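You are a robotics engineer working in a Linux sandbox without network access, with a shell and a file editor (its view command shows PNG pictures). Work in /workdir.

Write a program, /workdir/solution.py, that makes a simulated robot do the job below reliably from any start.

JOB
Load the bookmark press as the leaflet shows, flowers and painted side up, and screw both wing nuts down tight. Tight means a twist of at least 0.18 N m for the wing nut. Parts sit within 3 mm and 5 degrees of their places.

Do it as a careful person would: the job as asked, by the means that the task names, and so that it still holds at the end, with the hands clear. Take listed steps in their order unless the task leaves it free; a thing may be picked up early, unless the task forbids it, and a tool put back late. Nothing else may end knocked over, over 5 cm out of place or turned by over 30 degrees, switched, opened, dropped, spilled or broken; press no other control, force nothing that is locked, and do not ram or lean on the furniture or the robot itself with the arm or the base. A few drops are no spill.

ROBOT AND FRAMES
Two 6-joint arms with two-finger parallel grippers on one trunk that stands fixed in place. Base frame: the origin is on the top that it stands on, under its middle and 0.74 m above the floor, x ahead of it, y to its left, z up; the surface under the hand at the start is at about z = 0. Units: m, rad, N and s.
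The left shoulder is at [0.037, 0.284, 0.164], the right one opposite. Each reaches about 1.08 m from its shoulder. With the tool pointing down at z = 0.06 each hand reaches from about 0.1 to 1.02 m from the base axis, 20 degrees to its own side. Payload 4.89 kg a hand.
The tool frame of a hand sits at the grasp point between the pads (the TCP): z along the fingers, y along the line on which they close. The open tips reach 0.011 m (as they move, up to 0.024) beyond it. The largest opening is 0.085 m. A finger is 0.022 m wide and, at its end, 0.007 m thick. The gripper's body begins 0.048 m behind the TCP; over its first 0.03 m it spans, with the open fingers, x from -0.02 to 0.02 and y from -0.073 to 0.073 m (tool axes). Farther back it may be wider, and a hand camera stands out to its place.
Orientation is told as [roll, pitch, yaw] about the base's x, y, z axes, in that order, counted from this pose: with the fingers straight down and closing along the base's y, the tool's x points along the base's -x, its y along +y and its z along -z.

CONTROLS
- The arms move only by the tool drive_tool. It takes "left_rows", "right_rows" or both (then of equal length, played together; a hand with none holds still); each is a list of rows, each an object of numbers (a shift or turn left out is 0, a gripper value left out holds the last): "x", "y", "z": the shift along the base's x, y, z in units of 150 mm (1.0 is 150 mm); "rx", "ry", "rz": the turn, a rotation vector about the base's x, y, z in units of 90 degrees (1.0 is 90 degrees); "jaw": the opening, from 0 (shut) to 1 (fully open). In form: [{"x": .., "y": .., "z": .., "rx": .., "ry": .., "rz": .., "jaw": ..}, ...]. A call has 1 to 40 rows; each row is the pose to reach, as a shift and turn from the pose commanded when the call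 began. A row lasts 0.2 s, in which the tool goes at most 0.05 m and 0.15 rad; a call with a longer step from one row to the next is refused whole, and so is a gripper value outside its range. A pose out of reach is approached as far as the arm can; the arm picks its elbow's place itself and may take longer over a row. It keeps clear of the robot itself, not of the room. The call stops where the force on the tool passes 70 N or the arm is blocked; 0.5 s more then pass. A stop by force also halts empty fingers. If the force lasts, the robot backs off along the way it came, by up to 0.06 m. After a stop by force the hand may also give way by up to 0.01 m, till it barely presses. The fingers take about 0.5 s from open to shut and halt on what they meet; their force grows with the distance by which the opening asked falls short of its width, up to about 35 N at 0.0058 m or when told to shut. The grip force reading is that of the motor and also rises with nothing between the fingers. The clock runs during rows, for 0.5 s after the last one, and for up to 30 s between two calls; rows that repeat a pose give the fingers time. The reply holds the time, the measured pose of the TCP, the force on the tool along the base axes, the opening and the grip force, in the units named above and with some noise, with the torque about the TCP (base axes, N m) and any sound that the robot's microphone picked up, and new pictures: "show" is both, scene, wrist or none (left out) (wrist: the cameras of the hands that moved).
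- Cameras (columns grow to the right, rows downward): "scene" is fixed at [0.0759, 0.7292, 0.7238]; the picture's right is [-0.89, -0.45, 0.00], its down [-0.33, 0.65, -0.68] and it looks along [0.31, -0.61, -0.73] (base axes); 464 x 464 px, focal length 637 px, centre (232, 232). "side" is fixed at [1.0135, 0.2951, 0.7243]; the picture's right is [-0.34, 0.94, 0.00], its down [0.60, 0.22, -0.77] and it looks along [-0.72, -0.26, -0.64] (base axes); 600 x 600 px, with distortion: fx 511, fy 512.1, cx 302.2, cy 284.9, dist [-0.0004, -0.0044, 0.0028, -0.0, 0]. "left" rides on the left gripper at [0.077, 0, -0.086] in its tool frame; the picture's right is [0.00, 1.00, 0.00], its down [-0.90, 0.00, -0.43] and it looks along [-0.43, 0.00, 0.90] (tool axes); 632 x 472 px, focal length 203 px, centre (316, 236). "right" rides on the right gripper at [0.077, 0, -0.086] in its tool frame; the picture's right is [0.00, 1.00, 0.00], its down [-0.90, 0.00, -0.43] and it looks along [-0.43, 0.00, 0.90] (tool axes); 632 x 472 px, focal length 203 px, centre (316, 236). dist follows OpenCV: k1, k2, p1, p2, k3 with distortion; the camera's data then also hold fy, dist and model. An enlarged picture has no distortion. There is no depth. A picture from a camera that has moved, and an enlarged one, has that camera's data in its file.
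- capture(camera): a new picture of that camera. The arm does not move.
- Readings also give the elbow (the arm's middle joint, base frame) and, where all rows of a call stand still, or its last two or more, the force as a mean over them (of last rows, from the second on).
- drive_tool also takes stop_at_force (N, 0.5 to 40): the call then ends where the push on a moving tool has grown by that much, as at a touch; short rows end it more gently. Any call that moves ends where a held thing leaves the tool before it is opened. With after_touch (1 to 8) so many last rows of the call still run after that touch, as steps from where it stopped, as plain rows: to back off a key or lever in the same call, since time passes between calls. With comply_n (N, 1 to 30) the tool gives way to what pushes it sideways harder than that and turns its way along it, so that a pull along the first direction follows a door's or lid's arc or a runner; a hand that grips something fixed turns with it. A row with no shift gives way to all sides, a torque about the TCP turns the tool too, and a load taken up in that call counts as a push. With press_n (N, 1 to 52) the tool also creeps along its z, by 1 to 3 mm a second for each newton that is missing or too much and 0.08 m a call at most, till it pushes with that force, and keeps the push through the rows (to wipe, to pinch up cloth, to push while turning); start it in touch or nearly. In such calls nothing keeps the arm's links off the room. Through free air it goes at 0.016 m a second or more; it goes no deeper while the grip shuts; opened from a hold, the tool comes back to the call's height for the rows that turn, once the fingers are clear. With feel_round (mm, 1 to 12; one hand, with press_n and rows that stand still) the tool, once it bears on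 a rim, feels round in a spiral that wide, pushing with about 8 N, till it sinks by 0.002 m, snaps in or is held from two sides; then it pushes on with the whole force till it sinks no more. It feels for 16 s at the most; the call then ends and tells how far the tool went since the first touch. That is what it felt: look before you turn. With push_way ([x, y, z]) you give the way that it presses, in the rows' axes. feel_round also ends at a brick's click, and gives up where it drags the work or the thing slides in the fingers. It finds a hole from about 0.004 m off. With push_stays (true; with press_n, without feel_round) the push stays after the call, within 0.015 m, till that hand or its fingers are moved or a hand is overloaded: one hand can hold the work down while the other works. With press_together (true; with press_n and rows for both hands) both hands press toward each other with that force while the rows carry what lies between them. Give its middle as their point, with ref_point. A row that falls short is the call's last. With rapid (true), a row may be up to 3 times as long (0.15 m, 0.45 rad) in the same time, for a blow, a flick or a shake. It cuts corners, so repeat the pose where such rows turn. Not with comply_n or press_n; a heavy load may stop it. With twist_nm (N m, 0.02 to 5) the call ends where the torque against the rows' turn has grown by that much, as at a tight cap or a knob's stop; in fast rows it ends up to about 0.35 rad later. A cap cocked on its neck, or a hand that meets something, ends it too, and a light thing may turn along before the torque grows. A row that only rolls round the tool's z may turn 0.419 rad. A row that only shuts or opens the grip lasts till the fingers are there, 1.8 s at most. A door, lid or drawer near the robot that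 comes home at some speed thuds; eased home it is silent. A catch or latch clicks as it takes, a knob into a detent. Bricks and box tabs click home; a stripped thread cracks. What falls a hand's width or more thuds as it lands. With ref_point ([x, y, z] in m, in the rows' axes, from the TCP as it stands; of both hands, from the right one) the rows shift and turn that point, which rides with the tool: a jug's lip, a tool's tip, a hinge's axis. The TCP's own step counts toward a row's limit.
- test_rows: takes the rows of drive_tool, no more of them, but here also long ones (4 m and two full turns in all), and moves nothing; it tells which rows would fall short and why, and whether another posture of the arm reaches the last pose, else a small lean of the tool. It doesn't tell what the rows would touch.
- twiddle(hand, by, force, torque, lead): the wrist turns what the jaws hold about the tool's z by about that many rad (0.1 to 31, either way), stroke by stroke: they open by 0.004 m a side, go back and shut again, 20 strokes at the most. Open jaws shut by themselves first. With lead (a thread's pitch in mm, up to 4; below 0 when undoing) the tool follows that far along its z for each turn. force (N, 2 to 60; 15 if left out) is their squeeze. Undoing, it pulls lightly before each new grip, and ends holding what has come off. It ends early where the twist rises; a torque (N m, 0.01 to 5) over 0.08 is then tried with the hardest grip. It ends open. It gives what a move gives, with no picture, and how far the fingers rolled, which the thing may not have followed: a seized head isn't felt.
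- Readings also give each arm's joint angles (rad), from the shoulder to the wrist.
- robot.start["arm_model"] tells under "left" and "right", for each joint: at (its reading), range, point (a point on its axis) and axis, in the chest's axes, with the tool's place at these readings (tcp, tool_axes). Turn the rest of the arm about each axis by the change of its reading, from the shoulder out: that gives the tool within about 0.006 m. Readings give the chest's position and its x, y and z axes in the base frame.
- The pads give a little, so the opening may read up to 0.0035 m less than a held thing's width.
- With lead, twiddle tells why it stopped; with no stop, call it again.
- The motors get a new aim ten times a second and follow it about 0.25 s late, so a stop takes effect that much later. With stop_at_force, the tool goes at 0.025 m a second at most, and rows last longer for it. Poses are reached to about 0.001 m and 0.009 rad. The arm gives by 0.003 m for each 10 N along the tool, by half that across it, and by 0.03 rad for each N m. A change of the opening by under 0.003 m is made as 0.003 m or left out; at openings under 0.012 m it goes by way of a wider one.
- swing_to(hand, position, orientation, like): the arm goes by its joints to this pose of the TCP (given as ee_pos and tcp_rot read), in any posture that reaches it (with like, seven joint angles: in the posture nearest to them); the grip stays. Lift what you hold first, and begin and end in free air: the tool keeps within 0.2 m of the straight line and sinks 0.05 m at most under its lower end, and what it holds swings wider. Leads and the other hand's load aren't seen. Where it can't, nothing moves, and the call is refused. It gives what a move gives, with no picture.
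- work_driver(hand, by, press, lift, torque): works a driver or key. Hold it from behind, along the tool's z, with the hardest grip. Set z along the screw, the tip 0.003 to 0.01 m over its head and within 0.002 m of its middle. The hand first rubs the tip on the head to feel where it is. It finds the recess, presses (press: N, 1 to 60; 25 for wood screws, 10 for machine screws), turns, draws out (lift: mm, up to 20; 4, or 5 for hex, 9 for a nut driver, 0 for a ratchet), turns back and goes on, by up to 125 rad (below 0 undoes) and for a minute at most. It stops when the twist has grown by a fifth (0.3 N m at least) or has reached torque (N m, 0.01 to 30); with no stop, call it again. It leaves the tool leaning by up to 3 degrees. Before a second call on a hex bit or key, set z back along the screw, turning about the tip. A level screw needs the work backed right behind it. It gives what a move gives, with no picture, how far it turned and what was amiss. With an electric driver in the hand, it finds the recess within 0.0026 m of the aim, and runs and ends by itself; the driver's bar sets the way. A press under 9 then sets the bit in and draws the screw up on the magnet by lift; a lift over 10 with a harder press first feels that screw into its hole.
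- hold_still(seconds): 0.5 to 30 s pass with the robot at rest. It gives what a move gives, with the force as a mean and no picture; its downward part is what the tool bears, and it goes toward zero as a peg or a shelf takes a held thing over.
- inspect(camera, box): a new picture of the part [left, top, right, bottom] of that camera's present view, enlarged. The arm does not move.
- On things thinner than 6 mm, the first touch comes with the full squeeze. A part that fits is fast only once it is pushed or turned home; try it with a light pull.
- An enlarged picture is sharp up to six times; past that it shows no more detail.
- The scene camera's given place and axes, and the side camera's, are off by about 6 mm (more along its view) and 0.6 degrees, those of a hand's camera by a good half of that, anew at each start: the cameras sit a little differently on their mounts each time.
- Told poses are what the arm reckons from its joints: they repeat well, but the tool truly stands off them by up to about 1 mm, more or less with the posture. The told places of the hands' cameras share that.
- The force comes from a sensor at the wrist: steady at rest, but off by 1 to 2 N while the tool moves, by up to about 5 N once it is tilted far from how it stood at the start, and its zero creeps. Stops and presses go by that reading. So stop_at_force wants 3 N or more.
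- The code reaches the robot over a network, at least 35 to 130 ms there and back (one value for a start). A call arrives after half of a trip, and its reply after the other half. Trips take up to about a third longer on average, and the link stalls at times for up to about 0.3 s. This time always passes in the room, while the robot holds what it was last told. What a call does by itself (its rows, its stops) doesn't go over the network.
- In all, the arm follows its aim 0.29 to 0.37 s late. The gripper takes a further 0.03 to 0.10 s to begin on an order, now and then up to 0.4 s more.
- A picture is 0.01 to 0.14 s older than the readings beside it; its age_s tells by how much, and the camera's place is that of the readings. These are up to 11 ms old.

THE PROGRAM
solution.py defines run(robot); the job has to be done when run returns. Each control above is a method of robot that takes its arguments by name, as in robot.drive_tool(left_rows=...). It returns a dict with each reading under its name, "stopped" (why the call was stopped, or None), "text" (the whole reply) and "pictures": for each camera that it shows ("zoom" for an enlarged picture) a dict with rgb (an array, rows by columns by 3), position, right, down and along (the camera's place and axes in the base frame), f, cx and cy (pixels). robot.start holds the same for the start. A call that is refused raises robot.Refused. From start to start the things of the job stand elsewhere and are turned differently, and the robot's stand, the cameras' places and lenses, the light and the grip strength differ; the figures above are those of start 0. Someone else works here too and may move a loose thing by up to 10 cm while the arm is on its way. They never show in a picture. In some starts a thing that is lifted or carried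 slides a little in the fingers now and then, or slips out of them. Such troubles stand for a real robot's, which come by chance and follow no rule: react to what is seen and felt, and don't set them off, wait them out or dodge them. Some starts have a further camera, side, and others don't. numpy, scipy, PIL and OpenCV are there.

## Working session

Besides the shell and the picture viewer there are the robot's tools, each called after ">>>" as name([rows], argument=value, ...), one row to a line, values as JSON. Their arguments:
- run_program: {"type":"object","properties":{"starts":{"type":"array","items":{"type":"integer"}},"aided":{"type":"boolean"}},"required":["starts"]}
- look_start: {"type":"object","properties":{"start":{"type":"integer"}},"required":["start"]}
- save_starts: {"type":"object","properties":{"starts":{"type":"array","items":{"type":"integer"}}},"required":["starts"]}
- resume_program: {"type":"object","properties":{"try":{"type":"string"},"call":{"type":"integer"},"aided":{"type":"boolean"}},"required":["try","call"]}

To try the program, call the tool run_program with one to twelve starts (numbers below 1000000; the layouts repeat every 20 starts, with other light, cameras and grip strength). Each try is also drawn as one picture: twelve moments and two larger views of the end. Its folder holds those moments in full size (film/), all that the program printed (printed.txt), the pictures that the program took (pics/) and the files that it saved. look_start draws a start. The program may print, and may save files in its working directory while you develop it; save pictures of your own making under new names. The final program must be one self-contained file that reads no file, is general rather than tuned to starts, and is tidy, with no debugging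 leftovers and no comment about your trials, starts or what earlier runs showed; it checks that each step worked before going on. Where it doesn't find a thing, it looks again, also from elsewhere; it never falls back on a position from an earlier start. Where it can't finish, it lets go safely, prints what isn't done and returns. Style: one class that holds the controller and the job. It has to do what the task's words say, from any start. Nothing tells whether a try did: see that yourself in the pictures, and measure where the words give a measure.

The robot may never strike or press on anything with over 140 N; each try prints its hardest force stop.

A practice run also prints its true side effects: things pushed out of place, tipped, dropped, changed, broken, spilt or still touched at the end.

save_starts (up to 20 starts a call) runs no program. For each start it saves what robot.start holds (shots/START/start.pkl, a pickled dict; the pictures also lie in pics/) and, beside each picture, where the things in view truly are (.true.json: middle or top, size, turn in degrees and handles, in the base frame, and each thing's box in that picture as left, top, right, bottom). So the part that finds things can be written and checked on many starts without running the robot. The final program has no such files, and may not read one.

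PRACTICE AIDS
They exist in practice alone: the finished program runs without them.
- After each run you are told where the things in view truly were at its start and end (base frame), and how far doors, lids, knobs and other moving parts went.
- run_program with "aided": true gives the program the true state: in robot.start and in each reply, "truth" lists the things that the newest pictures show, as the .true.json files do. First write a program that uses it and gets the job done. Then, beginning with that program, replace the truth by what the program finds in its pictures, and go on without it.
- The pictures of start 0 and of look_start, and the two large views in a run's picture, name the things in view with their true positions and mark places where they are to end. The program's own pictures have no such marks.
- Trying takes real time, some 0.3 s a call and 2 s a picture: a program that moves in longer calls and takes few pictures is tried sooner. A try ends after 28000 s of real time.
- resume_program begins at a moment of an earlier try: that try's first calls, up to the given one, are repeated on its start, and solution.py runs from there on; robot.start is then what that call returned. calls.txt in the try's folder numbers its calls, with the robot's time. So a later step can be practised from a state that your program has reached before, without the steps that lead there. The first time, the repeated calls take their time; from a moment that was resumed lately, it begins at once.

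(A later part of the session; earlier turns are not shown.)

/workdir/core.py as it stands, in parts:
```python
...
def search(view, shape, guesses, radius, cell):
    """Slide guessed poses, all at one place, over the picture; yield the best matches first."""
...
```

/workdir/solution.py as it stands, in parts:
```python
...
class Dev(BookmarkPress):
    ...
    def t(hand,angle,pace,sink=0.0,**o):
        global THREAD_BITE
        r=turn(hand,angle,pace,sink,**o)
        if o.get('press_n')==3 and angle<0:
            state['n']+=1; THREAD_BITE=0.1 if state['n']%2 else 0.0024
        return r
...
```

>>> run_program(starts=[510,511,512,513,514,515,516,517,518,519,521,523], aided=true)

```text
start 510: the program ran to its end; ended at 1094 s after 805 calls; force stops 0; side effects: none; picture: runs/053_start510/film.png
truly, at the start (base frame, m): bookmark press base middle [0.354, 0.027, 0.031], turned -56.0 degrees; corrugated card middle [0.316, 0.258, 0.021], turned -11.0 degrees; pansy blotter middle [0.383, -0.304, 0.022], turned 3.0 degrees; corrugated card middle [0.378, -0.22, 0.021], turned 3.0 degrees; daisy blotter middle [0.349, 0.423, 0.022], turned -11.0 degrees; corrugated card middle [0.333, 0.34, 0.021], turned -11.0 degrees; painted press board middle [0.373, -0.136, 0.025], turned 3.0 degrees; wing nut middle [0.266, 0.159, 0.007], turned -109.0 degrees; wing nut middle [0.164, -0.162, 0.007], turned 48.0 degrees; blotter rest board middle [0.345, -0.222, 0.01], turned -87.0 degrees; bookmark press leaflet middle [0.612, 0.075, 0.133], turned -89.0 degrees; brush washer plug middle [0.824, 0.2, 0.06], turned 90.0 degrees; card rest board middle [0.3, 0.347, 0.01], turned -101.0 degrees; pencil sharpener crank middle [0.937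, -0.21, 0.119], turned to -0.0 degrees (shut 0.0, open 360.0)
truly, at the end (base frame, m): bookmark press base middle [0.356, 0.025, 0.031], turned -57.0 degrees; corrugated card middle [0.356, 0.026, 0.04], turned -57.0 degrees; pansy blotter middle [0.355, 0.025, 0.026], turned -57.0 degrees; corrugated card middle [0.356, 0.026, 0.022], turned -57.0 degrees; daisy blotter middle [0.355, 0.025, 0.035], turned -57.0 degrees; corrugated card middle [0.355, 0.025, 0.031], turned -57.0 degrees; painted press board middle [0.356, 0.026, 0.048], turned -57.0 degrees; wing nut middle [0.313, 0.091, 0.063], turned -48.0 degrees; wing nut middle [0.398, -0.04, 0.063], turned -50.0 degrees
truly, parts that move: pencil sharpener crank turns from 0 (shut) to 360 (open) degrees: -0 at the start, -0 to -0 on the way, -0 at the end
The press is loaded and both wing nuts are tight.
775 take_nut: the wing nut is no longer where it w

start 511: the program ran to its end; ended at 1324 s after 876 calls; force stops 0; side effects: none; picture: runs/053_start511/film.png
truly, at the start (base frame, m): bookmark press base middle [0.329, -0.005, 0.031], turned -142.0 degrees; corrugated card middle [0.328, 0.192, 0.021], turned -2.0 degrees; pansy blotter middle [0.376, -0.353, 0.022], turned 11.0 degrees; corrugated card middle [0.36, -0.27, 0.021], turned 11.0 degrees; daisy blotter middle [0.335, 0.36, 0.022], turned -2.0 degrees; corrugated card middle [0.332, 0.276, 0.021], turned -2.0 degrees; painted press board middle [0.345, -0.188, 0.025], turned 11.0 degrees; wing nut middle [0.461, 0.115, 0.007], turned -151.0 degrees; wing nut middle [0.231, -0.36, 0.016], turned 126.0 degrees; bookmark press leaflet middle [0.607, 0.0, 0.133], turned -90.0 degrees; blotter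 rest board middle [0.328, -0.276, 0.01], turned -79.0 degrees; brush washer plug middle [0.824, 0.15, 0.06], turned 90.0 degrees; card rest board middle [0.299, 0.278, 0.01], turned -92.0 degrees; bud vase middle [0.85, -0.05, 0.067], turned 0.0 degrees; brush washer cord middle [0.863, 0.145, 0.009]
truly, at the end (base frame, m): bookmark press base middle [0.328, -0.003, 0.031], turned -144.0 degrees; corrugated card middle [0.329, -0.003, 0.031], turned 36.0 degrees; pansy blotter middle [0.329, -0.003, 0.026], turned 37.0 degrees; corrugated card middle [0.329, -0.003, 0.022], turned 36.0 degrees; daisy blotter middle [0.329, -0.003, 0.035], turned 36.0 degrees; corrugated card middle [0.329, -0.003, 0.04], turned 36.0 degrees; painted press board middle [0.329, -0.003, 0.048], turned 36.0 degrees; wing nut middle [0.391, 0.043, 0.063], turned 128.0 degrees; wing nut middle [0.266, -0.05, 0.063], turned 133.0 degrees
The press is loaded and both wing nuts are tight.
324 slip_on: row 15 (left hand): SLIP; the command; 362 take_sheet: the card is no longer where it was; 481 take_sheet: the card is no longer where it was; 999 take_nut: the right hand does not hold its par

start 512: the program ran to its end; ended at 1720 s after 1148 calls; force stops 0; side effects: none; picture: runs/053_start512/film.png
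truly, at the start (base frame, m): bookmark press base middle [0.363, 0.03, 0.031], turned -86.0 degrees; corrugated card middle [0.347, 0.245, 0.021], turned 12.0 degrees; pansy blotter middle [0.388, -0.319, 0.022], turned 0.0 degrees; corrugated card middle [0.388, -0.235, 0.021], turned 0.0 degrees; daisy blotter middle [0.312, 0.409, 0.022], turned 12.0 degrees; corrugated card middle [0.329, 0.327, 0.021], turned 12.0 degrees; painted press board middle [0.388, -0.151, 0.025], turned 0.0 degrees; wing nut middle [0.256, 0.118, 0.007], turned 113.0 degrees; wing nut middle [0.194, -0.157, 0.007], turned 83.0 degrees; bookmark press leaflet middle [0.609, 0.078, 0.133], turned -89.0 degrees; blotter rest board middle [0.355, -0.235, 0.01], turned -90.0 degrees; card rest board middle [0.297, 0.32, 0.01], turned -78.0 degrees
truly, at the end (base frame, m): bookmark press base middle [0.362, 0.031, 0.031], turned -87.0 degrees; corrugated card middle [0.361, 0.031, 0.031], turned -87.0 degrees; pansy blotter middle [0.361, 0.031, 0.026], turned -87.0 degrees; corrugated card middle [0.361, 0.031, 0.022], turned -87.0 degrees; daisy blotter middle [0.361, 0.031, 0.035], turned -87.0 degrees; corrugated card middle [0.361, 0.031, 0.04], turned -87.0 degrees; painted press board middle [0.361, 0.031, 0.048], turned -87.0 degrees; wing nut middle [0.357, 0.108, 0.063], turned -45.0 degrees; wing nut middle [0.366, -0.047, 0.063], turned 132.0 degrees
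The press is loaded and both wing nuts are tight.
406 take_sheet: row 4 (right hand): SLIP; the comm; 848 take_nut: the wing nut is no longer where it w; 998 set_down: the right hand does not hold its par; 1122 set_down: row 12 (right hand): SLIP; the comm; 1255 see_held_nut: the wing nut is not seen in the; 1306 take_nut: the right hand does not hold its pa; 1340 see_held_nut:

start 513: the program ran to its end; ended at 1215 s after 832 calls; force stops 0; side effects: none; picture: runs/053_start513/film.png
truly, at the start (base frame, m): bookmark press base middle [0.332, 0.079, 0.031], turned -82.0 degrees; corrugated card middle [0.376, 0.26, 0.021], turned -1.0 degrees; pansy blotter middle [0.363, -0.317, 0.022], turned 20.0 degrees; corrugated card middle [0.334, -0.238, 0.021], turned 20.0 degrees; daisy blotter middle [0.378, 0.428, 0.022], turned -1.0 degrees; corrugated card middle [0.377, 0.344, 0.021], turned -1.0 degrees; painted press board middle [0.306, -0.159, 0.025], turned 20.0 degrees; wing nut middle [0.172, 0.196, 0.007], turned 88.0 degrees; wing nut middle [0.239, -0.349, 0.016], turned 21.0 degrees; bookmark press leaflet middle [0.611, 0.044, 0.133], turned -90.0 degrees; blotter rest board middle [0.303, -0.249, 0.01], turned -70.0 degrees; card rest board middle [0.344, 0.344, 0.01], turned -91.0 degrees; pencil sharpener crank middle [0.937, -0.21, 0.119], turned to -0.0 degrees (shut 0.0, open 360.0)
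truly, at the end (base frame, m): bookmark press base middle [0.327, 0.076, 0.031], turned -89.0 degrees; corrugated card middle [0.327, 0.076, 0.031], turned -89.0 degrees; pansy blotter middle [0.327, 0.076, 0.026], turned -89.0 degrees; corrugated card middle [0.327, 0.076, 0.022], turned -89.0 degrees; daisy blotter middle [0.327, 0.075, 0.035], turned -88.0 degrees; corrugated card middle [0.326, 0.076, 0.04], turned -89.0 degrees; painted press board middle [0.327, 0.076, 0.048], turned -89.0 degrees; wing nut middle [0.325, 0.154, 0.063], turned -55.0 degrees; wing nut middle [0.329, -0.002, 0.063], turned 134.0 degrees; card rest board middle [0.344, 0.344, 0.01], turned -91.0 degrees
truly, parts that move: pencil sharpener crank turns from 0 (shut) to 360 (open) degrees: -0 at the start, -0 to -0 on the way, -0 at the end
The press is loaded and both wing nuts are tight.
291 slip_on: row 2 (left hand): SLIP; the commande; 824 take_nut: the left hand does not hold its part; 888 set_down: the left hand does not hold its part

start 514: the program ran to its end; ended at 1855 s after 1255 calls; force stops 0; side effects: none; picture: runs/053_start514/film.png
truly, at the start (base frame, m): bookmark press base middle [0.275, -0.003, 0.031], turned 23.0 degrees; corrugated card middle [0.323, 0.201, 0.021], turned -4.0 degrees; pansy blotter middle [0.329, -0.387, 0.022], turned 5.0 degrees; corrugated card middle [0.321, -0.304, 0.021], turned 5.0 degrees; daisy blotter middle [0.335, 0.369, 0.022], turned -4.0 degrees; corrugated card middle [0.329, 0.285, 0.021], turned -4.0 degrees; painted press board middle [0.314, -0.22, 0.025], turned 5.0 degrees; wing nut middle [0.195, 0.397, 0.016], turned 29.0 degrees; wing nut middle [0.119, -0.14, 0.007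], turned 66.0 degrees; bookmark press leaflet middle [0.565, -0.002, 0.133], turned -92.0 degrees; bud vase middle [0.8, -0.05, 0.067], turned 0.0 degrees; blotter rest board middle [0.289, -0.306, 0.01], turned -85.0 degrees; pencil sharpener crank middle [0.887, -0.26, 0.119], turned to -0.0 degrees (shut 0.0, open 360.0); paint tube middle [0.89, -0.06, 0.064], turned 90.0 degrees; brush washer bowl middle [0.91, 0.152, 0.083], turned 90.0 degrees; brush washer scrub mat middle [0.91, 0.15, 0.057], turned to -0.0 degrees (shut 0.0, open 360.0)
truly, at the end (base frame, m): bookmark press base middle [0.273, -0.004, 0.031], turned 21.0 degrees; corrugated card middle [0.272, -0.004, 0.031], turned 21.0 degrees; pansy blotter middle [0.274, -0.004, 0.026], turned 21.0 degrees; corrugated card middle [0.274, -0.004, 0.022], turned 21.0 degrees; daisy blotter middle [0.273, -0.005, 0.035], turned 21.0 degrees; corrugated card middle [0.273, -0.004, 0.04], turned 22.0 degrees; painted press board middle [0.274, -0.004, 0.048], turned 21.0 degrees; wing nut middle [0.346, 0.024, 0.063], turned -51.0 degrees; wing nut middle [0.201, -0.032, 0.063], turned 133.0 degrees
truly, parts that move: pencil sharpener crank turns from 0 (shut) to 360 (open) degrees: -0 at the start, -0 to -0 on the way, -0 at the end; brush washer scrub mat turns from 0 (shut) to 360 (open) degrees: -0 at the start, -0 to -0 on the way, -0 at the end
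The press is loaded and both wing nuts are tight.
143 slip_on: row 13 (right hand): SLIP; the comman; 418 slip_on: row 10 (left hand): SLIP; the command; 473 slip_on: row 12 (left hand): SLIP; the command; 521 take_sheet: the fingers found no room beside t; 557 lay: the card has to be taken anew, squarely a; 757 take_nut: the wing nut is no longer where it w; 856 set_down: row

start 515: the program ran to its end; ended at 1286 s after 898 calls; force stops 0; side effects: none; picture: runs/053_start515/film.png
truly, at the start (base frame, m): bookmark press base middle [0.273, 0.019, 0.031], turned 37.0 degrees; corrugated card middle [0.371, 0.247, 0.021], turned 2.0 degrees; pansy blotter middle [0.368, -0.319, 0.022], turned 4.0 degrees; corrugated card middle [0.362, -0.235, 0.021], turned 4.0 degrees; daisy blotter middle [0.365, 0.415, 0.022], turned 2.0 degrees; corrugated card middle [0.368, 0.331, 0.021], turned 2.0 degrees; painted press board middle [0.357, -0.152, 0.025], turned 4.0 degrees; wing nut middle [0.423, 0.473, 0.007], turned -22.0 degrees; wing nut middle [0.213, -0.34, 0.016], turned -10.0 degrees; bookmark press leaflet middle [0.597, 0.019, 0.133], turned -91.0 degrees; bud vase middle [0.85, 0.0, 0.067], turned 0.0 degrees; blotter rest board middle [0.329, -0.238, 0.01], turned -86.0 degrees; card rest board middle [0.335, 0.33, 0.01], turned -88.0 degrees
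truly, at the end (base frame, m): bookmark press base middle [0.272, 0.019, 0.031], turned 35.0 degrees; corrugated card middle [0.273, 0.019, 0.031], turned 35.0 degrees; pansy blotter middle [0.273, 0.02, 0.026], turned 35.0 degrees; corrugated card middle [0.272, 0.019, 0.022], turned 35.0 degrees; daisy blotter middle [0.273, 0.019, 0.035], turned 35.0 degrees; corrugated card middle [0.272, 0.019, 0.04], turned 35.0 degrees; painted press board middle [0.273, 0.019, 0.048], turned 35.0 degrees; wing nut middle [0.336, 0.064, 0.063], turned 133.0 degrees; wing nut middle [0.208, -0.026, 0.063], turned -42.0 degrees; card rest board middle [0.335, 0.33, 0.01], turned -88.0 degrees
The press is loaded and both wing nuts are tight.
380 slip_on: row 6 (right hand): SLIP; the command; 513 take_nut: row 3 (left hand): SLIP; the command; 562 start_thread: row 8 (left hand): SLIP; the com; 647 take_nut: the left hand does not hold its part

start 516: the program ran to its end; ended at 1104 s after 898 calls; force stops 0; side effects: none; picture: runs/053_start516/film.png
truly, at the start (base frame, m): bookmark press base middle [0.294, 0.111, 0.031], turned 143.0 degrees; corrugated card middle [0.305, 0.299, 0.021], turned -4.0 degrees; pansy blotter middle [0.324, -0.263, 0.022], turned 14.0 degrees; corrugated card middle [0.305, -0.181, 0.021], turned 14.0 degrees; daisy blotter middle [0.318, 0.467, 0.022], turned -4.0 degrees; corrugated card middle [0.311, 0.383, 0.021], turned -4.0 degrees; painted press board middle [0.285, -0.1, 0.025], turned 14.0 degrees; wing nut middle [0.168, 0.342, 0.016], turned -74.0 degrees; wing nut middle [0.111, -0.112, 0.016], turned -52.0 degrees; bookmark press leaflet middle [0.567, 0.098, 0.133], turned -91.0 degrees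; brush washer plug middle [0.774, 0.25, 0.06], turned 90.0 degrees; pencil sharpener crank middle [0.887, -0.16, 0.119], turned to -0.0 degrees (shut 0.0, open 360.0); card rest board middle [0.278, 0.386, 0.01], turned -94.0 degrees; blotter rest board middle [0.272, -0.189, 0.01], turned -76.0 degrees; bud vase middle [0.8, 0.05, 0.067], turned 0.0 degrees
truly, at the end (base frame, m): bookmark press base middle [0.297, 0.112, 0.031], turned 142.0 degrees; corrugated card middle [0.297, 0.112, 0.04], turned -38.0 degrees; pansy blotter middle [0.297, 0.111, 0.026], turned -38.0 degrees; corrugated card middle [0.297, 0.111, 0.022], turned -38.0 degrees; daisy blotter middle [0.297, 0.111, 0.035], turned -38.0 degrees; corrugated card middle [0.297, 0.112, 0.031], turned -38.0 degrees; painted press board middle [0.297, 0.111, 0.048], turned -38.0 degrees; wing nut middle [0.235, 0.16, 0.063], turned 104.0 degrees; wing nut middle [0.358, 0.064, 0.063], turned -49.0 degrees
truly, parts that move: pencil sharpener crank turns from 0 (shut) to 360 (open) degrees: -0 at the start, -0 to -0 on the way, -0 at the end
The press is loaded and both wing nuts are tight.
807 take_nut: the right hand does not hold its par

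start 517: the program ran to its end; ended at 1107 s after 794 calls; force stops 0; side effects: none; picture: runs/053_start517/film.png
truly, at the start (base frame, m): bookmark press base middle [0.355, 0.067, 0.031], turned -75.0 degrees; corrugated card middle [0.349, 0.272, 0.021], turned 3.0 degrees; pansy blotter middle [0.323, -0.308, 0.022], turned -4.0 degrees; corrugated card middle [0.329, -0.224, 0.021], turned -4.0 degrees; daisy blotter middle [0.34, 0.44, 0.022], turned 3.0 degrees; corrugated card middle [0.345, 0.356, 0.021], turned 3.0 degrees; painted press board middle [0.335, -0.14, 0.025], turned -4.0 degrees; wing nut middle [0.246, 0.078, 0.007], turned 12.0 degrees; wing nut middle [0.164, -0.041, 0.007], turned 6.0 degrees; bookmark press leaflet middle [0.609, 0.025, 0.133], turned -91.0 degrees; blotter rest board middle [0.296, -0.222, 0.01], turned -94.0 degrees; brush washer plug middle [0.824, 0.2, 0.06], turned 90.0 degrees; card rest board middle [0.312, 0.354, 0.01], turned -87.0 degrees; bud vase middle [0.85, 0.0, 0.067], turned 0.0 degrees; pencil sharpener crank middle [0.937, -0.21, 0.119], turned to -0.0 degrees (shut 0.0, open 360.0)
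truly, at the end (base frame, m): bookmark press base middle [0.356, 0.065, 0.031], turned -76.0 degrees; corrugated card middle [0.355, 0.065, 0.04], turned -76.0 degrees; pansy blotter middle [0.356, 0.066, 0.026], turned -76.0 degrees; corrugated card middle [0.357, 0.065, 0.022], turned -76.0 degrees; daisy blotter middle [0.357, 0.065, 0.035], turned -76.0 degrees; corrugated card middle [0.356, 0.066, 0.031], turned -76.0 degrees; painted press board middle [0.356, 0.066, 0.048], turned -76.0 degrees; wing nut middle [0.375, -0.01, 0.063], turned -49.0 degrees; wing nut middle [0.337, 0.141, 0.063], turned 131.0 degrees
truly, parts that move: pencil sharpener crank turns from 0 (shut) to 360 (open) degrees: -0 at the start, -0 to -0 on the way, -0 at the end
The press is loaded and both wing nuts are tight.

start 518: the program ran to its end; ended at 1736 s after 1226 calls; force stops 0; side effects: none; picture: runs/053_start518/film.png
truly, at the start (base frame, m): bookmark press base middle [0.317, 0.001, 0.031], turned 125.0 degrees; corrugated card middle [0.309, 0.182, 0.021], turned 5.0 degrees; pansy blotter middle [0.338, -0.369, 0.022], turned 0.0 degrees; corrugated card middle [0.338, -0.285, 0.021], turned 0.0 degrees; daisy blotter middle [0.293, 0.349, 0.022], turned 5.0 degrees; corrugated card middle [0.301, 0.265, 0.021], turned 5.0 degrees; painted press board middle [0.338, -0.201, 0.025], turned 0.0 degrees; wing nut middle [0.12, 0.19, 0.007], turned 161.0 degrees; wing nut middle [0.115, -0.17, 0.007], turned 121.0 degrees; bookmark press leaflet middle [0.565, -0.04, 0.133], turned -91.0 degrees; blotter rest board middle [0.305, -0.285, 0.01], turned -90.0 degrees; bud vase middle [0.8, -0.05, 0.067], turned 0.0 degrees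; brush washer bowl middle [0.91, 0.152, 0.083], turned 90.0 degrees; brush washer scrub mat middle [0.91, 0.15, 0.057], turned to -0.0 degrees (shut 0.0, open 360.0); card rest board middle [0.268, 0.262, 0.01], turned -85.0 degrees
truly, at the end (base frame, m): bookmark press base middle [0.318, 0.003, 0.031], turned 125.0 degrees; corrugated card middle [0.319, 0.002, 0.031], turned -55.0 degrees; pansy blotter middle [0.318, 0.002, 0.026], turned -55.0 degrees; corrugated card middle [0.318, 0.002, 0.022], turned -55.0 degrees; daisy blotter middle [0.319, 0.002, 0.035], turned -55.0 degrees; corrugated card middle [0.319, 0.002, 0.04], turned -55.0 degrees; painted press board middle [0.319, 0.003, 0.048], turned -55.0 degrees; wing nut middle [0.363, -0.062, 0.063], turned 117.0 degrees; wing nut middle [0.274, 0.067, 0.063], turned 129.0 degrees
truly, parts that move: brush washer scrub mat turns from 0 (shut) to 360 (open) degrees: -0 at the start, -0 to -0 on the way, -0 at the end
The press is loaded and both wing nuts are tight.
397 take_sheet: row 4 (right hand): SLIP; the comm; 528 set_down: row 14 (right hand): SLIP; the comma; 755 start_thread: row 22 (right hand): SLIP; the c; 1118 take_nut: the right hand does not hold its pa; 1149 take_nut: row 3 (right hand): SLIP; the comma; 1188 see_held_nut: the wing nut is not seen in the; 1245 set_down: row

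start 519: the program ran to its end; ended at 1094 s after 784 calls; force stops 0; side effects: none; picture: runs/053_start519/film.png
truly, at the start (base frame, m): bookmark press base middle [0.339, -0.045, 0.031], turned -64.0 degrees; corrugated card middle [0.374, 0.168, 0.021], turned 1.0 degrees; pansy blotter middle [0.384, -0.43, 0.022], turned -1.0 degrees; corrugated card middle [0.385, -0.346, 0.021], turned -1.0 degrees; daisy blotter middle [0.372, 0.336, 0.022], turned 1.0 degrees; corrugated card middle [0.373, 0.252, 0.021], turned 1.0 degrees; painted press board middle [0.386, -0.262, 0.025], turned -1.0 degrees; wing nut middle [0.181, 0.081, 0.007], turned 163.0 degrees; wing nut middle [0.374, -0.514, 0.007], turned 86.0 degrees; bookmark press leaflet middle [0.609, -0.011, 0.133], turned -91.0 degrees; blotter rest board middle [0.352, -0.346, 0.01], turned -91.0 degrees; card rest board middle [0.34, 0.252, 0.01], turned -89.0 degrees
truly, at the end (base frame, m): bookmark press base middle [0.339, -0.044, 0.031], turned -64.0 degrees; corrugated card middle [0.339, -0.044, 0.031], turned -64.0 degrees; pansy blotter middle [0.34, -0.044, 0.026], turned -64.0 degrees; corrugated card middle [0.339, -0.044, 0.022], turned -64.0 degrees; daisy blotter middle [0.339, -0.045, 0.035], turned -64.0 degrees; corrugated card middle [0.34, -0.044, 0.04], turned -64.0 degrees; painted press board middle [0.34, -0.044, 0.048], turned -64.0 degrees; wing nut middle [0.306, 0.026, 0.063], turned -48.0 degrees; wing nut middle [0.373, -0.114, 0.063], turned -48.0 degrees; blotter rest board middle [0.352, -0.346, 0.01], turned -91.0 degrees
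The press is loaded and both wing nuts are tight.

start 521: the program ran to its end; ended at 1133 s after 817 calls; force stops 0; side effects: none; picture: runs/053_start521/film.png
truly, at the start (base frame, m): bookmark press base middle [0.302, 0.061, 0.031], turned -112.0 degrees; corrugated card middle [0.313, 0.275, 0.021], turned 0.0 degrees; pansy blotter middle [0.334, -0.338, 0.022], turned 4.0 degrees; corrugated card middle [0.329, -0.254, 0.021], turned 4.0 degrees; daisy blotter middle [0.314, 0.443, 0.022], turned 0.0 degrees; corrugated card middle [0.314, 0.359, 0.021], turned 0.0 degrees; painted press board middle [0.324, -0.17, 0.025], turned 4.0 degrees; wing nut middle [0.102, 0.225, 0.007], turned -131.0 degrees; wing nut middle [0.37, -0.081, 0.007], turned 98.0 degrees; bookmark press leaflet middle [0.563, 0.036, 0.133], turned -88.0 degrees; blotter rest board middle [0.296, -0.256, 0.01], turned -86.0 degrees; bud vase middle [0.8, 0.0, 0.067], turned 0.0 degrees; pencil sharpener crank middle [0.887, -0.21, 0.119], turned to -0.0 degrees (shut 0.0, open 360.0); card rest board middle [0.281, 0.359, 0.01], turned -90.0 degrees; lid rest board middle [0.505, 0.15, -0.164], turned -90.0 degrees
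truly, at the end (base frame, m): bookmark press base middle [0.303, 0.063, 0.031], turned -113.0 degrees; corrugated card middle [0.302, 0.062, 0.04], turned 67.0 degrees; pansy blotter middle [0.302, 0.063, 0.026], turned 67.0 degrees; corrugated card middle [0.303, 0.063, 0.022], turned 67.0 degrees; daisy blotter middle [0.302, 0.063, 0.035], turned 67.0 degrees; corrugated card middle [0.303, 0.063, 0.031], turned 67.0 degrees; painted press board middle [0.302, 0.063, 0.048], turned 67.0 degrees; wing nut middle [0.333, 0.134, 0.063], turned -50.0 degrees; wing nut middle [0.272, -0.009, 0.063], turned -45.0 degrees
truly, parts that move: pencil sharpener crank turns from 0 (shut) to 360 (open) degrees: -0 at the start, -0 to -0 on the way, -0 at the end
The press is loaded and both wing nuts are tight.

start 523: the program ran to its end; ended at 1298 s after 895 calls; force stops 0; side effects: none; picture: runs/053_start523/film.png
truly, at the start (base frame, m): bookmark press base middle [0.352, 0.046, 0.031], turned 134.0 degrees; corrugated card middle [0.337, 0.251, 0.021], turned 0.0 degrees; pansy blotter middle [0.379, -0.305, 0.022], turned 15.0 degrees; corrugated card middle [0.357, -0.224, 0.021], turned 15.0 degrees; daisy blotter middle [0.336, 0.419, 0.022], turned 0.0 degrees; corrugated card middle [0.336, 0.335, 0.021], turned 0.0 degrees; painted press board middle [0.335, -0.143, 0.025], turned 15.0 degrees; wing nut middle [0.171, 0.272, 0.016], turned -18.0 degrees; wing nut middle [0.162, -0.167, 0.016], turned -58.0 degrees; bookmark press leaflet middle [0.61, 0.073, 0.133], turned -89.0 degrees; blotter rest board middle [0.325, -0.233, 0.01], turned -75.0 degrees; card rest board middle [0.303, 0.335, 0.01], turned -90.0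 degrees; bud vase middle [0.85, 0.0, 0.067], turned 0.0 degrees
truly, at the end (base frame, m): bookmark press base middle [0.354, 0.047, 0.031], turned 135.0 degrees; corrugated card middle [0.354, 0.046, 0.031], turned -45.0 degrees; pansy blotter middle [0.355, 0.046, 0.026], turned -45.0 degrees; corrugated card middle [0.355, 0.047, 0.022], turned -45.0 degrees; daisy blotter middle [0.354, 0.046, 0.035], turned -45.0 degrees; corrugated card middle [0.354, 0.046, 0.04], turned -45.0 degrees; painted press board middle [0.354, 0.046, 0.048], turned -45.0 degrees; wing nut middle [0.299, 0.102, 0.063], turned 137.0 degrees; wing nut middle [0.409, -0.009, 0.063], turned -48.0 degrees
The press is loaded and both wing nuts are tight.
125 slip_on: row 8 (right hand): SLIP; the command; 174 lay: the card has to be taken anew, squarely a; 569 see_held_nut: the wing nut is not seen in the ; 872 take_nut: row 4 (left hand): SLIP; the command; 1010 take_nut: the right hand does not hold its pa
```

```bash
cd /workdir && for s in 512 514 518 523; do echo == $s; grep -h '!!!' runs/053_start$s/log.txt | sed 's/^ *//' | cut -c1-90; done; echo; for f in runs/053_*/log.txt; do grep -h "press_n': 25}" $f | awk '{for(i=1;i<=NF;i++) if($i=="Mz") print $2,$(i+1)}' | awk '{ if (NR>1 && $1-t>8) printf "%s ", m; t=$1; m=$2 } END {print m}'; done; python3 st.py 053
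```

```text
== 512
!!! 406.4 take_sheet stopped in row 4 (right hand): the held thing left the tool; the comm
!!! 848.3 take_nut the wing nut is no longer where it was
!!! 998.5 set_down the right hand does not hold its part
!!! 1121.8 set_down stopped in row 12 (right hand): the held thing left the tool; the comm
!!! 1254.9 see_held_nut the wing nut is not seen in the hand
!!! 1305.5 take_nut the right hand does not hold its part
!!! 1340.4 see_held_nut the wing nut is not seen in the hand
== 514
!!! 143.1 slip_on stopped in row 13 (right hand): the held thing left the tool; the comman
!!! 417.7 slip_on stopped in row 10 (left hand): the held thing left the tool; the command
!!! 472.7 slip_on stopped in row 12 (left hand): the held thing left the tool; the command
!!! 521.0 take_sheet the fingers found no room beside the card
!!! 557.1 lay the card has to be taken anew, squarely and in its middle
!!! 756.6 take_nut the wing nut is no longer where it was
!!! 855.5 set_down stopped in row 12 (right hand): the held thing left the tool; the comma
!!! 957.4 set_down stopped in row 31 (right hand): the held thing left the tool; the comma
!!! 1029.3 take_nut the wing nut is no longer where it was
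!!! 1061.6 take_nut the left hand does not hold its part
== 518
!!! 396.6 take_sheet stopped in row 4 (right hand): the held thing left the tool; the comm
!!! 528.1 set_down stopped in row 14 (right hand): the held thing left the tool; the comma
!!! 754.6 start_thread stopped in row 22 (right hand): the held thing left the tool; the c
!!! 1118.2 take_nut the right hand does not hold its part
!!! 1149.3 take_nut stopped in row 3 (right hand): the held thing left the tool; the comma
!!! 1188.1 see_held_nut the wing nut is not seen in the hand
!!! 1244.6 set_down stopped in row 25 (right hand): the held thing left the tool; the comm
== 523
!!! 125.3 slip_on stopped in row 8 (right hand): the held thing left the tool; the command
!!! 174.5 lay the card has to be taken anew, squarely and in its middle
!!! 569.1 see_held_nut the wing nut is not seen in the hand
!!! 871.6 take_nut stopped in row 4 (left hand): the held thing left the tool; the command
!!! 1010.3 take_nut the right hand does not hold its part

0.0 0.01 0.02 0.02 0.39 0.02 -0.02 0.02 0.03 0.01 0.35 0.33
-0.06 0.0 -0.03 0.3 -0.02 0.03 -0.01 -0.03 0.3 0.33
0.05 0.06 0.0 0.05 0.34 0.02 0.02 0.02 -0.03 0.02 0.37 0.34
0.01 -0.04 0.0 0.3 0.01 0.01 -0.01 0.33 0.35
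0.0 0.02 0.02 -0.02 0.32 -0.04 -0.07 -0.06 -0.02 -0.03 0.3 0.35
-0.02 -0.02 0.04 0.33 0.04 0.03 0.01 0.34 0.37
0.02 0.02 0.02 0.32 0.05 0.33 0.42
0.02 -0.01 0.0 -0.02 0.36 0.0 -0.05 0.0 -0.01 0.29 0.31
0.01 0.04 0.04 0.39 -0.01 0.04 0.03 0.05 0.38 0.38
0.0 0.06 0.07 0.37 0.0 -0.01 -0.03 0.35 0.33
0.01 0.02 0.0 0.36 0.05 -0.02 0.02 0.04 0.32 0.37
0.03 0.02 0.0 0.0 0.33 -0.01 -0.02 -0.05 -0.02 -0.01 0.26 0.31
053_start510 |r dz-3.1(-0.2,-0.0) ok-3.9 |l dz-2.8(-0.2,-0.3) ok-3.3
053_start511 |l dz-3.1(-0.6,0.2) ok-3.4 |l |l dz-2.3(-0.4,0.3) ok-3.0
053_start512 |l dz-2.8(-1.0,0.1) ok-3.8 |r dz-3.2(0.1,0.2) ok-3.6
053_start513 |l dz-2.9(0.2,0.3) ok-3.4 |l |l dz-0.9(-0.0,-0.9) dz-2.6(0.1,0.4) ok-3.2
053_start514 |l dz-3.0(-0.6,0.5) ok-3.5 |r |r dz-3.2(-0.3,-0.3) ok-3.4
053_start515 |l |l dz-2.8(-0.4,-0.1) ok-3.5 |r dz-2.8(0.2,0.6) ok-3.4
053_start516 |r dz-3.3(-0.4,-0.2) ok-3.8 |r dz-2.5(-0.3,0.6) ok-4.0
053_start517 |l |l dz-3.0(-0.8,-0.1) ok-3.5 |l dz-2.9(-0.3,-0.3) ok-3.4
053_start518 |r |r |r |r dz-1.7(-0.4,0.1) ok-3.7 |r dz-3.3(-0.2,0.3) ok-3.8
053_start519 |l |l dz-2.6(-0.1,0.4) ok-3.0 |r dz-3.4(0.3,-0.8) ok-3.7
053_start521 |l dz-2.7(-0.3,0.2) ok-3.7 |r dz-3.2(0.0,0.0) ok-3.6
053_start523 |r dz-3.1(-0.3,-0.4) ok-3.6 |r dz-0.2(-0.5,-0.2) dz-3.0(-0.2,0.3) ok-3.4
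```

```bash
cd /workdir && for s in 511 513 514 517 518 519; do echo == $s; grep -A4 ' start_thread [lr]' runs/053_start$s/log.txt | grep 'start_thread\|see_held_nut' | sed 's/^ *//' | cut -c1-110; done; ls runs/053_start517/ | grep held_nut
```

```text
== 511
740.5 start_thread left [0.5 0.3 22.2 h-90.0 t179.6]
-> see_held_nut  [0.6 0.2 22.1 h-90.0 t179.0] [0.65, 0.65, 0.4, 0.37] 
1039.7 start_thread left [-0.1 0.3 22.5 h90.1 t178.5]
-> see_held_nut  [-1.0 1.1 22.2 h91.1 t171.6] [0.65, 0.44, 0.36, 0.36] 
1083.8 start_thread left [1.0 0.3 22.1 h93.1 t178.9]
-> see_held_nut  [1.1 0.3 22.0 h93.3 t178.7] [0.63, 0.63, 0.41, 0.32] 
== 513
544.3 start_thread left [-0.5 0.2 22.1 h90.4 t179.8]
-> see_held_nut  [-0.5 0.2 22.1 h90.5 t179.7] [0.6, 0.6, 0.39, 0.38] 
920.2 start_thread left [-0.0 0.3 22.2 h90.0 t178.8]
-> see_held_nut  [-0.5 0.8 22.0 h90.0 t173.0] [0.62, 0.57, 0.4, 0.38] 
966.3 start_thread left [0.8 0.2 22.0 h89.9 t179.4]
-> see_held_nut  [1.0 0.2 21.8 h90.0 t179.3] [0.63, 0.63, 0.44, 0.38] 
== 514
1187.3 start_thread left [0.2 -0.2 22.4 h90.0 t179.6]
-> see_held_nut  [0.1 -0.2 22.4 h90.1 t178.8] [0.63, 0.63, 0.42, 0.34] 
1560.4 start_thread right [0.1 0.3 22.1 h89.8 t179.1]
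-> see_held_nut  [-0.5 -0.4 21.8 h90.0 t172.4] [0.62, 0.47, 0.37, 0.34] 
1604.4 start_thread right [-0.5 0.3 22.7 h89.5 t179.0]
-> see_held_nut  [-0.5 0.3 22.6 h89.8 t179.6] [0.64, 0.64, 0.4, 0.35] 
== 517
511.8 start_thread left [-0.0 -0.1 21.9 h90.7 t179.5]
-> see_held_nut  [-1.2 1.1 21.9 h91.7 t168.4] [0.67, 0.46, 0.42, 0.33] 
558.9 start_thread left [0.3 -0.2 22.0 h-89.7 t179.9]
-> see_held_nut  [0.2 -0.2 22.0 h-89.3 t179.8] [0.65, 0.64, 0.4, 0.35] 
860.7 start_thread left [0.1 -0.1 22.4 h90.6 t179.3]
-> see_held_nut  [0.1 -0.2 22.5 h90.4 t178.4] [0.64, 0.64, 0.38, 0.33] 
== 518
703.1 start_thread right [0.2 -0.0 21.8 h89.4 t179.7]
-> see_held_nut  [-0.9 0.9 21.5 h90.3 t171.1] [0.66, 0.43, 0.43, 0.4] 
749.2 start_thread right [-0.1 0.0 23.1 h-90.8 t179.6]
!!! 754.6 start_thread stopped in row 22 (right hand): the held thing left the tool; the commanded pose is now
824.2 start_thread right [0.2 0.0 22.2 h89.9 t178.7]
-> see_held_nut  [-1.0 1.1 21.9 h91.0 t169.8] [0.67, 0.44, 0.42, 0.41] 
866.6 start_thread right [-0.1 0.0 22.3 h89.8 t178.8]
-> see_held_nut  [-0.2 0.0 22.4 h89.8 t178.8] [0.64, 0.64, 0.39, 0.37] 
1506.5 start_thread right [-0.1 0.0 23.1 h90.6 t179.2]
-> see_held_nut  [-0.2 -0.0 23.2 h90.7 t179.3] [0.64, 0.64, 0.43, 0.38] 
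== 519
530.2 start_thread left [-0.0 0.1 22.8 h89.6 t179.4]
-> see_held_nut  [-1.1 -1.2 22.4 h88.5 t168.6] [0.61, 0.42, 0.39, 0.36] 
573.6 start_thread left [0.5 0.1 22.6 h90.1 t179.5]
-> see_held_nut  [0.6 0.0 22.6 h90.0 t179.3] [0.61, 0.61, 0.45, 0.36] 
871.3 start_thread right [-0.3 -0.0 22.2 h89.6 t178.7]
-> see_held_nut  [-0.4 -0.0 22.4 h89.6 t178.7] [0.65, 0.65, 0.38, 0.38] 
o207_see_held_nut.jpg
o212_see_held_nut.jpg
o214_see_held_nut.jpg
o220_see_held_nut.jpg
o222_see_held_nut.jpg
o232_see_held_nut.jpg
o237_see_held_nut.jpg
o239_see_held_nut.jpg
```

```bash
cd /workdir && cp core.py v/core_054.py && cp core.py solution.py && awk 'length>120' solution.py; python3 - <<'EOF'
import ast,re
src=open('solution.py').read(); t=ast.parse(src)
names=[n.name for n in ast.walk(t) if isinstance(n,(ast.FunctionDef,ast.ClassDef))]+[x.id for n in t.body if isinstance(n,ast.Assign) for g in n.targets for x in ast.walk(g) if isinstance(x,ast.Name)]
print('unused:',[n for n in set(names) if len(re.findall(r'\b'+n+r'\b',src))<2])
print('classes:',[n.name for n in t.body if isinstance(n,ast.ClassDef)])
print([ (i+1,l.strip()[:80]) for i,l in enumerate(src.split('\n')) if re.search(r'truth|open\(|pickle|imwrite|print\(|TODO|debug|trial|\bstart \d',l)])
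EOF
```

```text
unused: ['__init__']
classes: ['BookmarkPress']
[(1571, 'print(f"Stopped: {trouble}.")'), (1577, 'print(f"The hands are not parked: {trouble}.")'), (1580, 'print("Not done: " + ", ".join(left) + "." if left else "The press is loaded and')]
```

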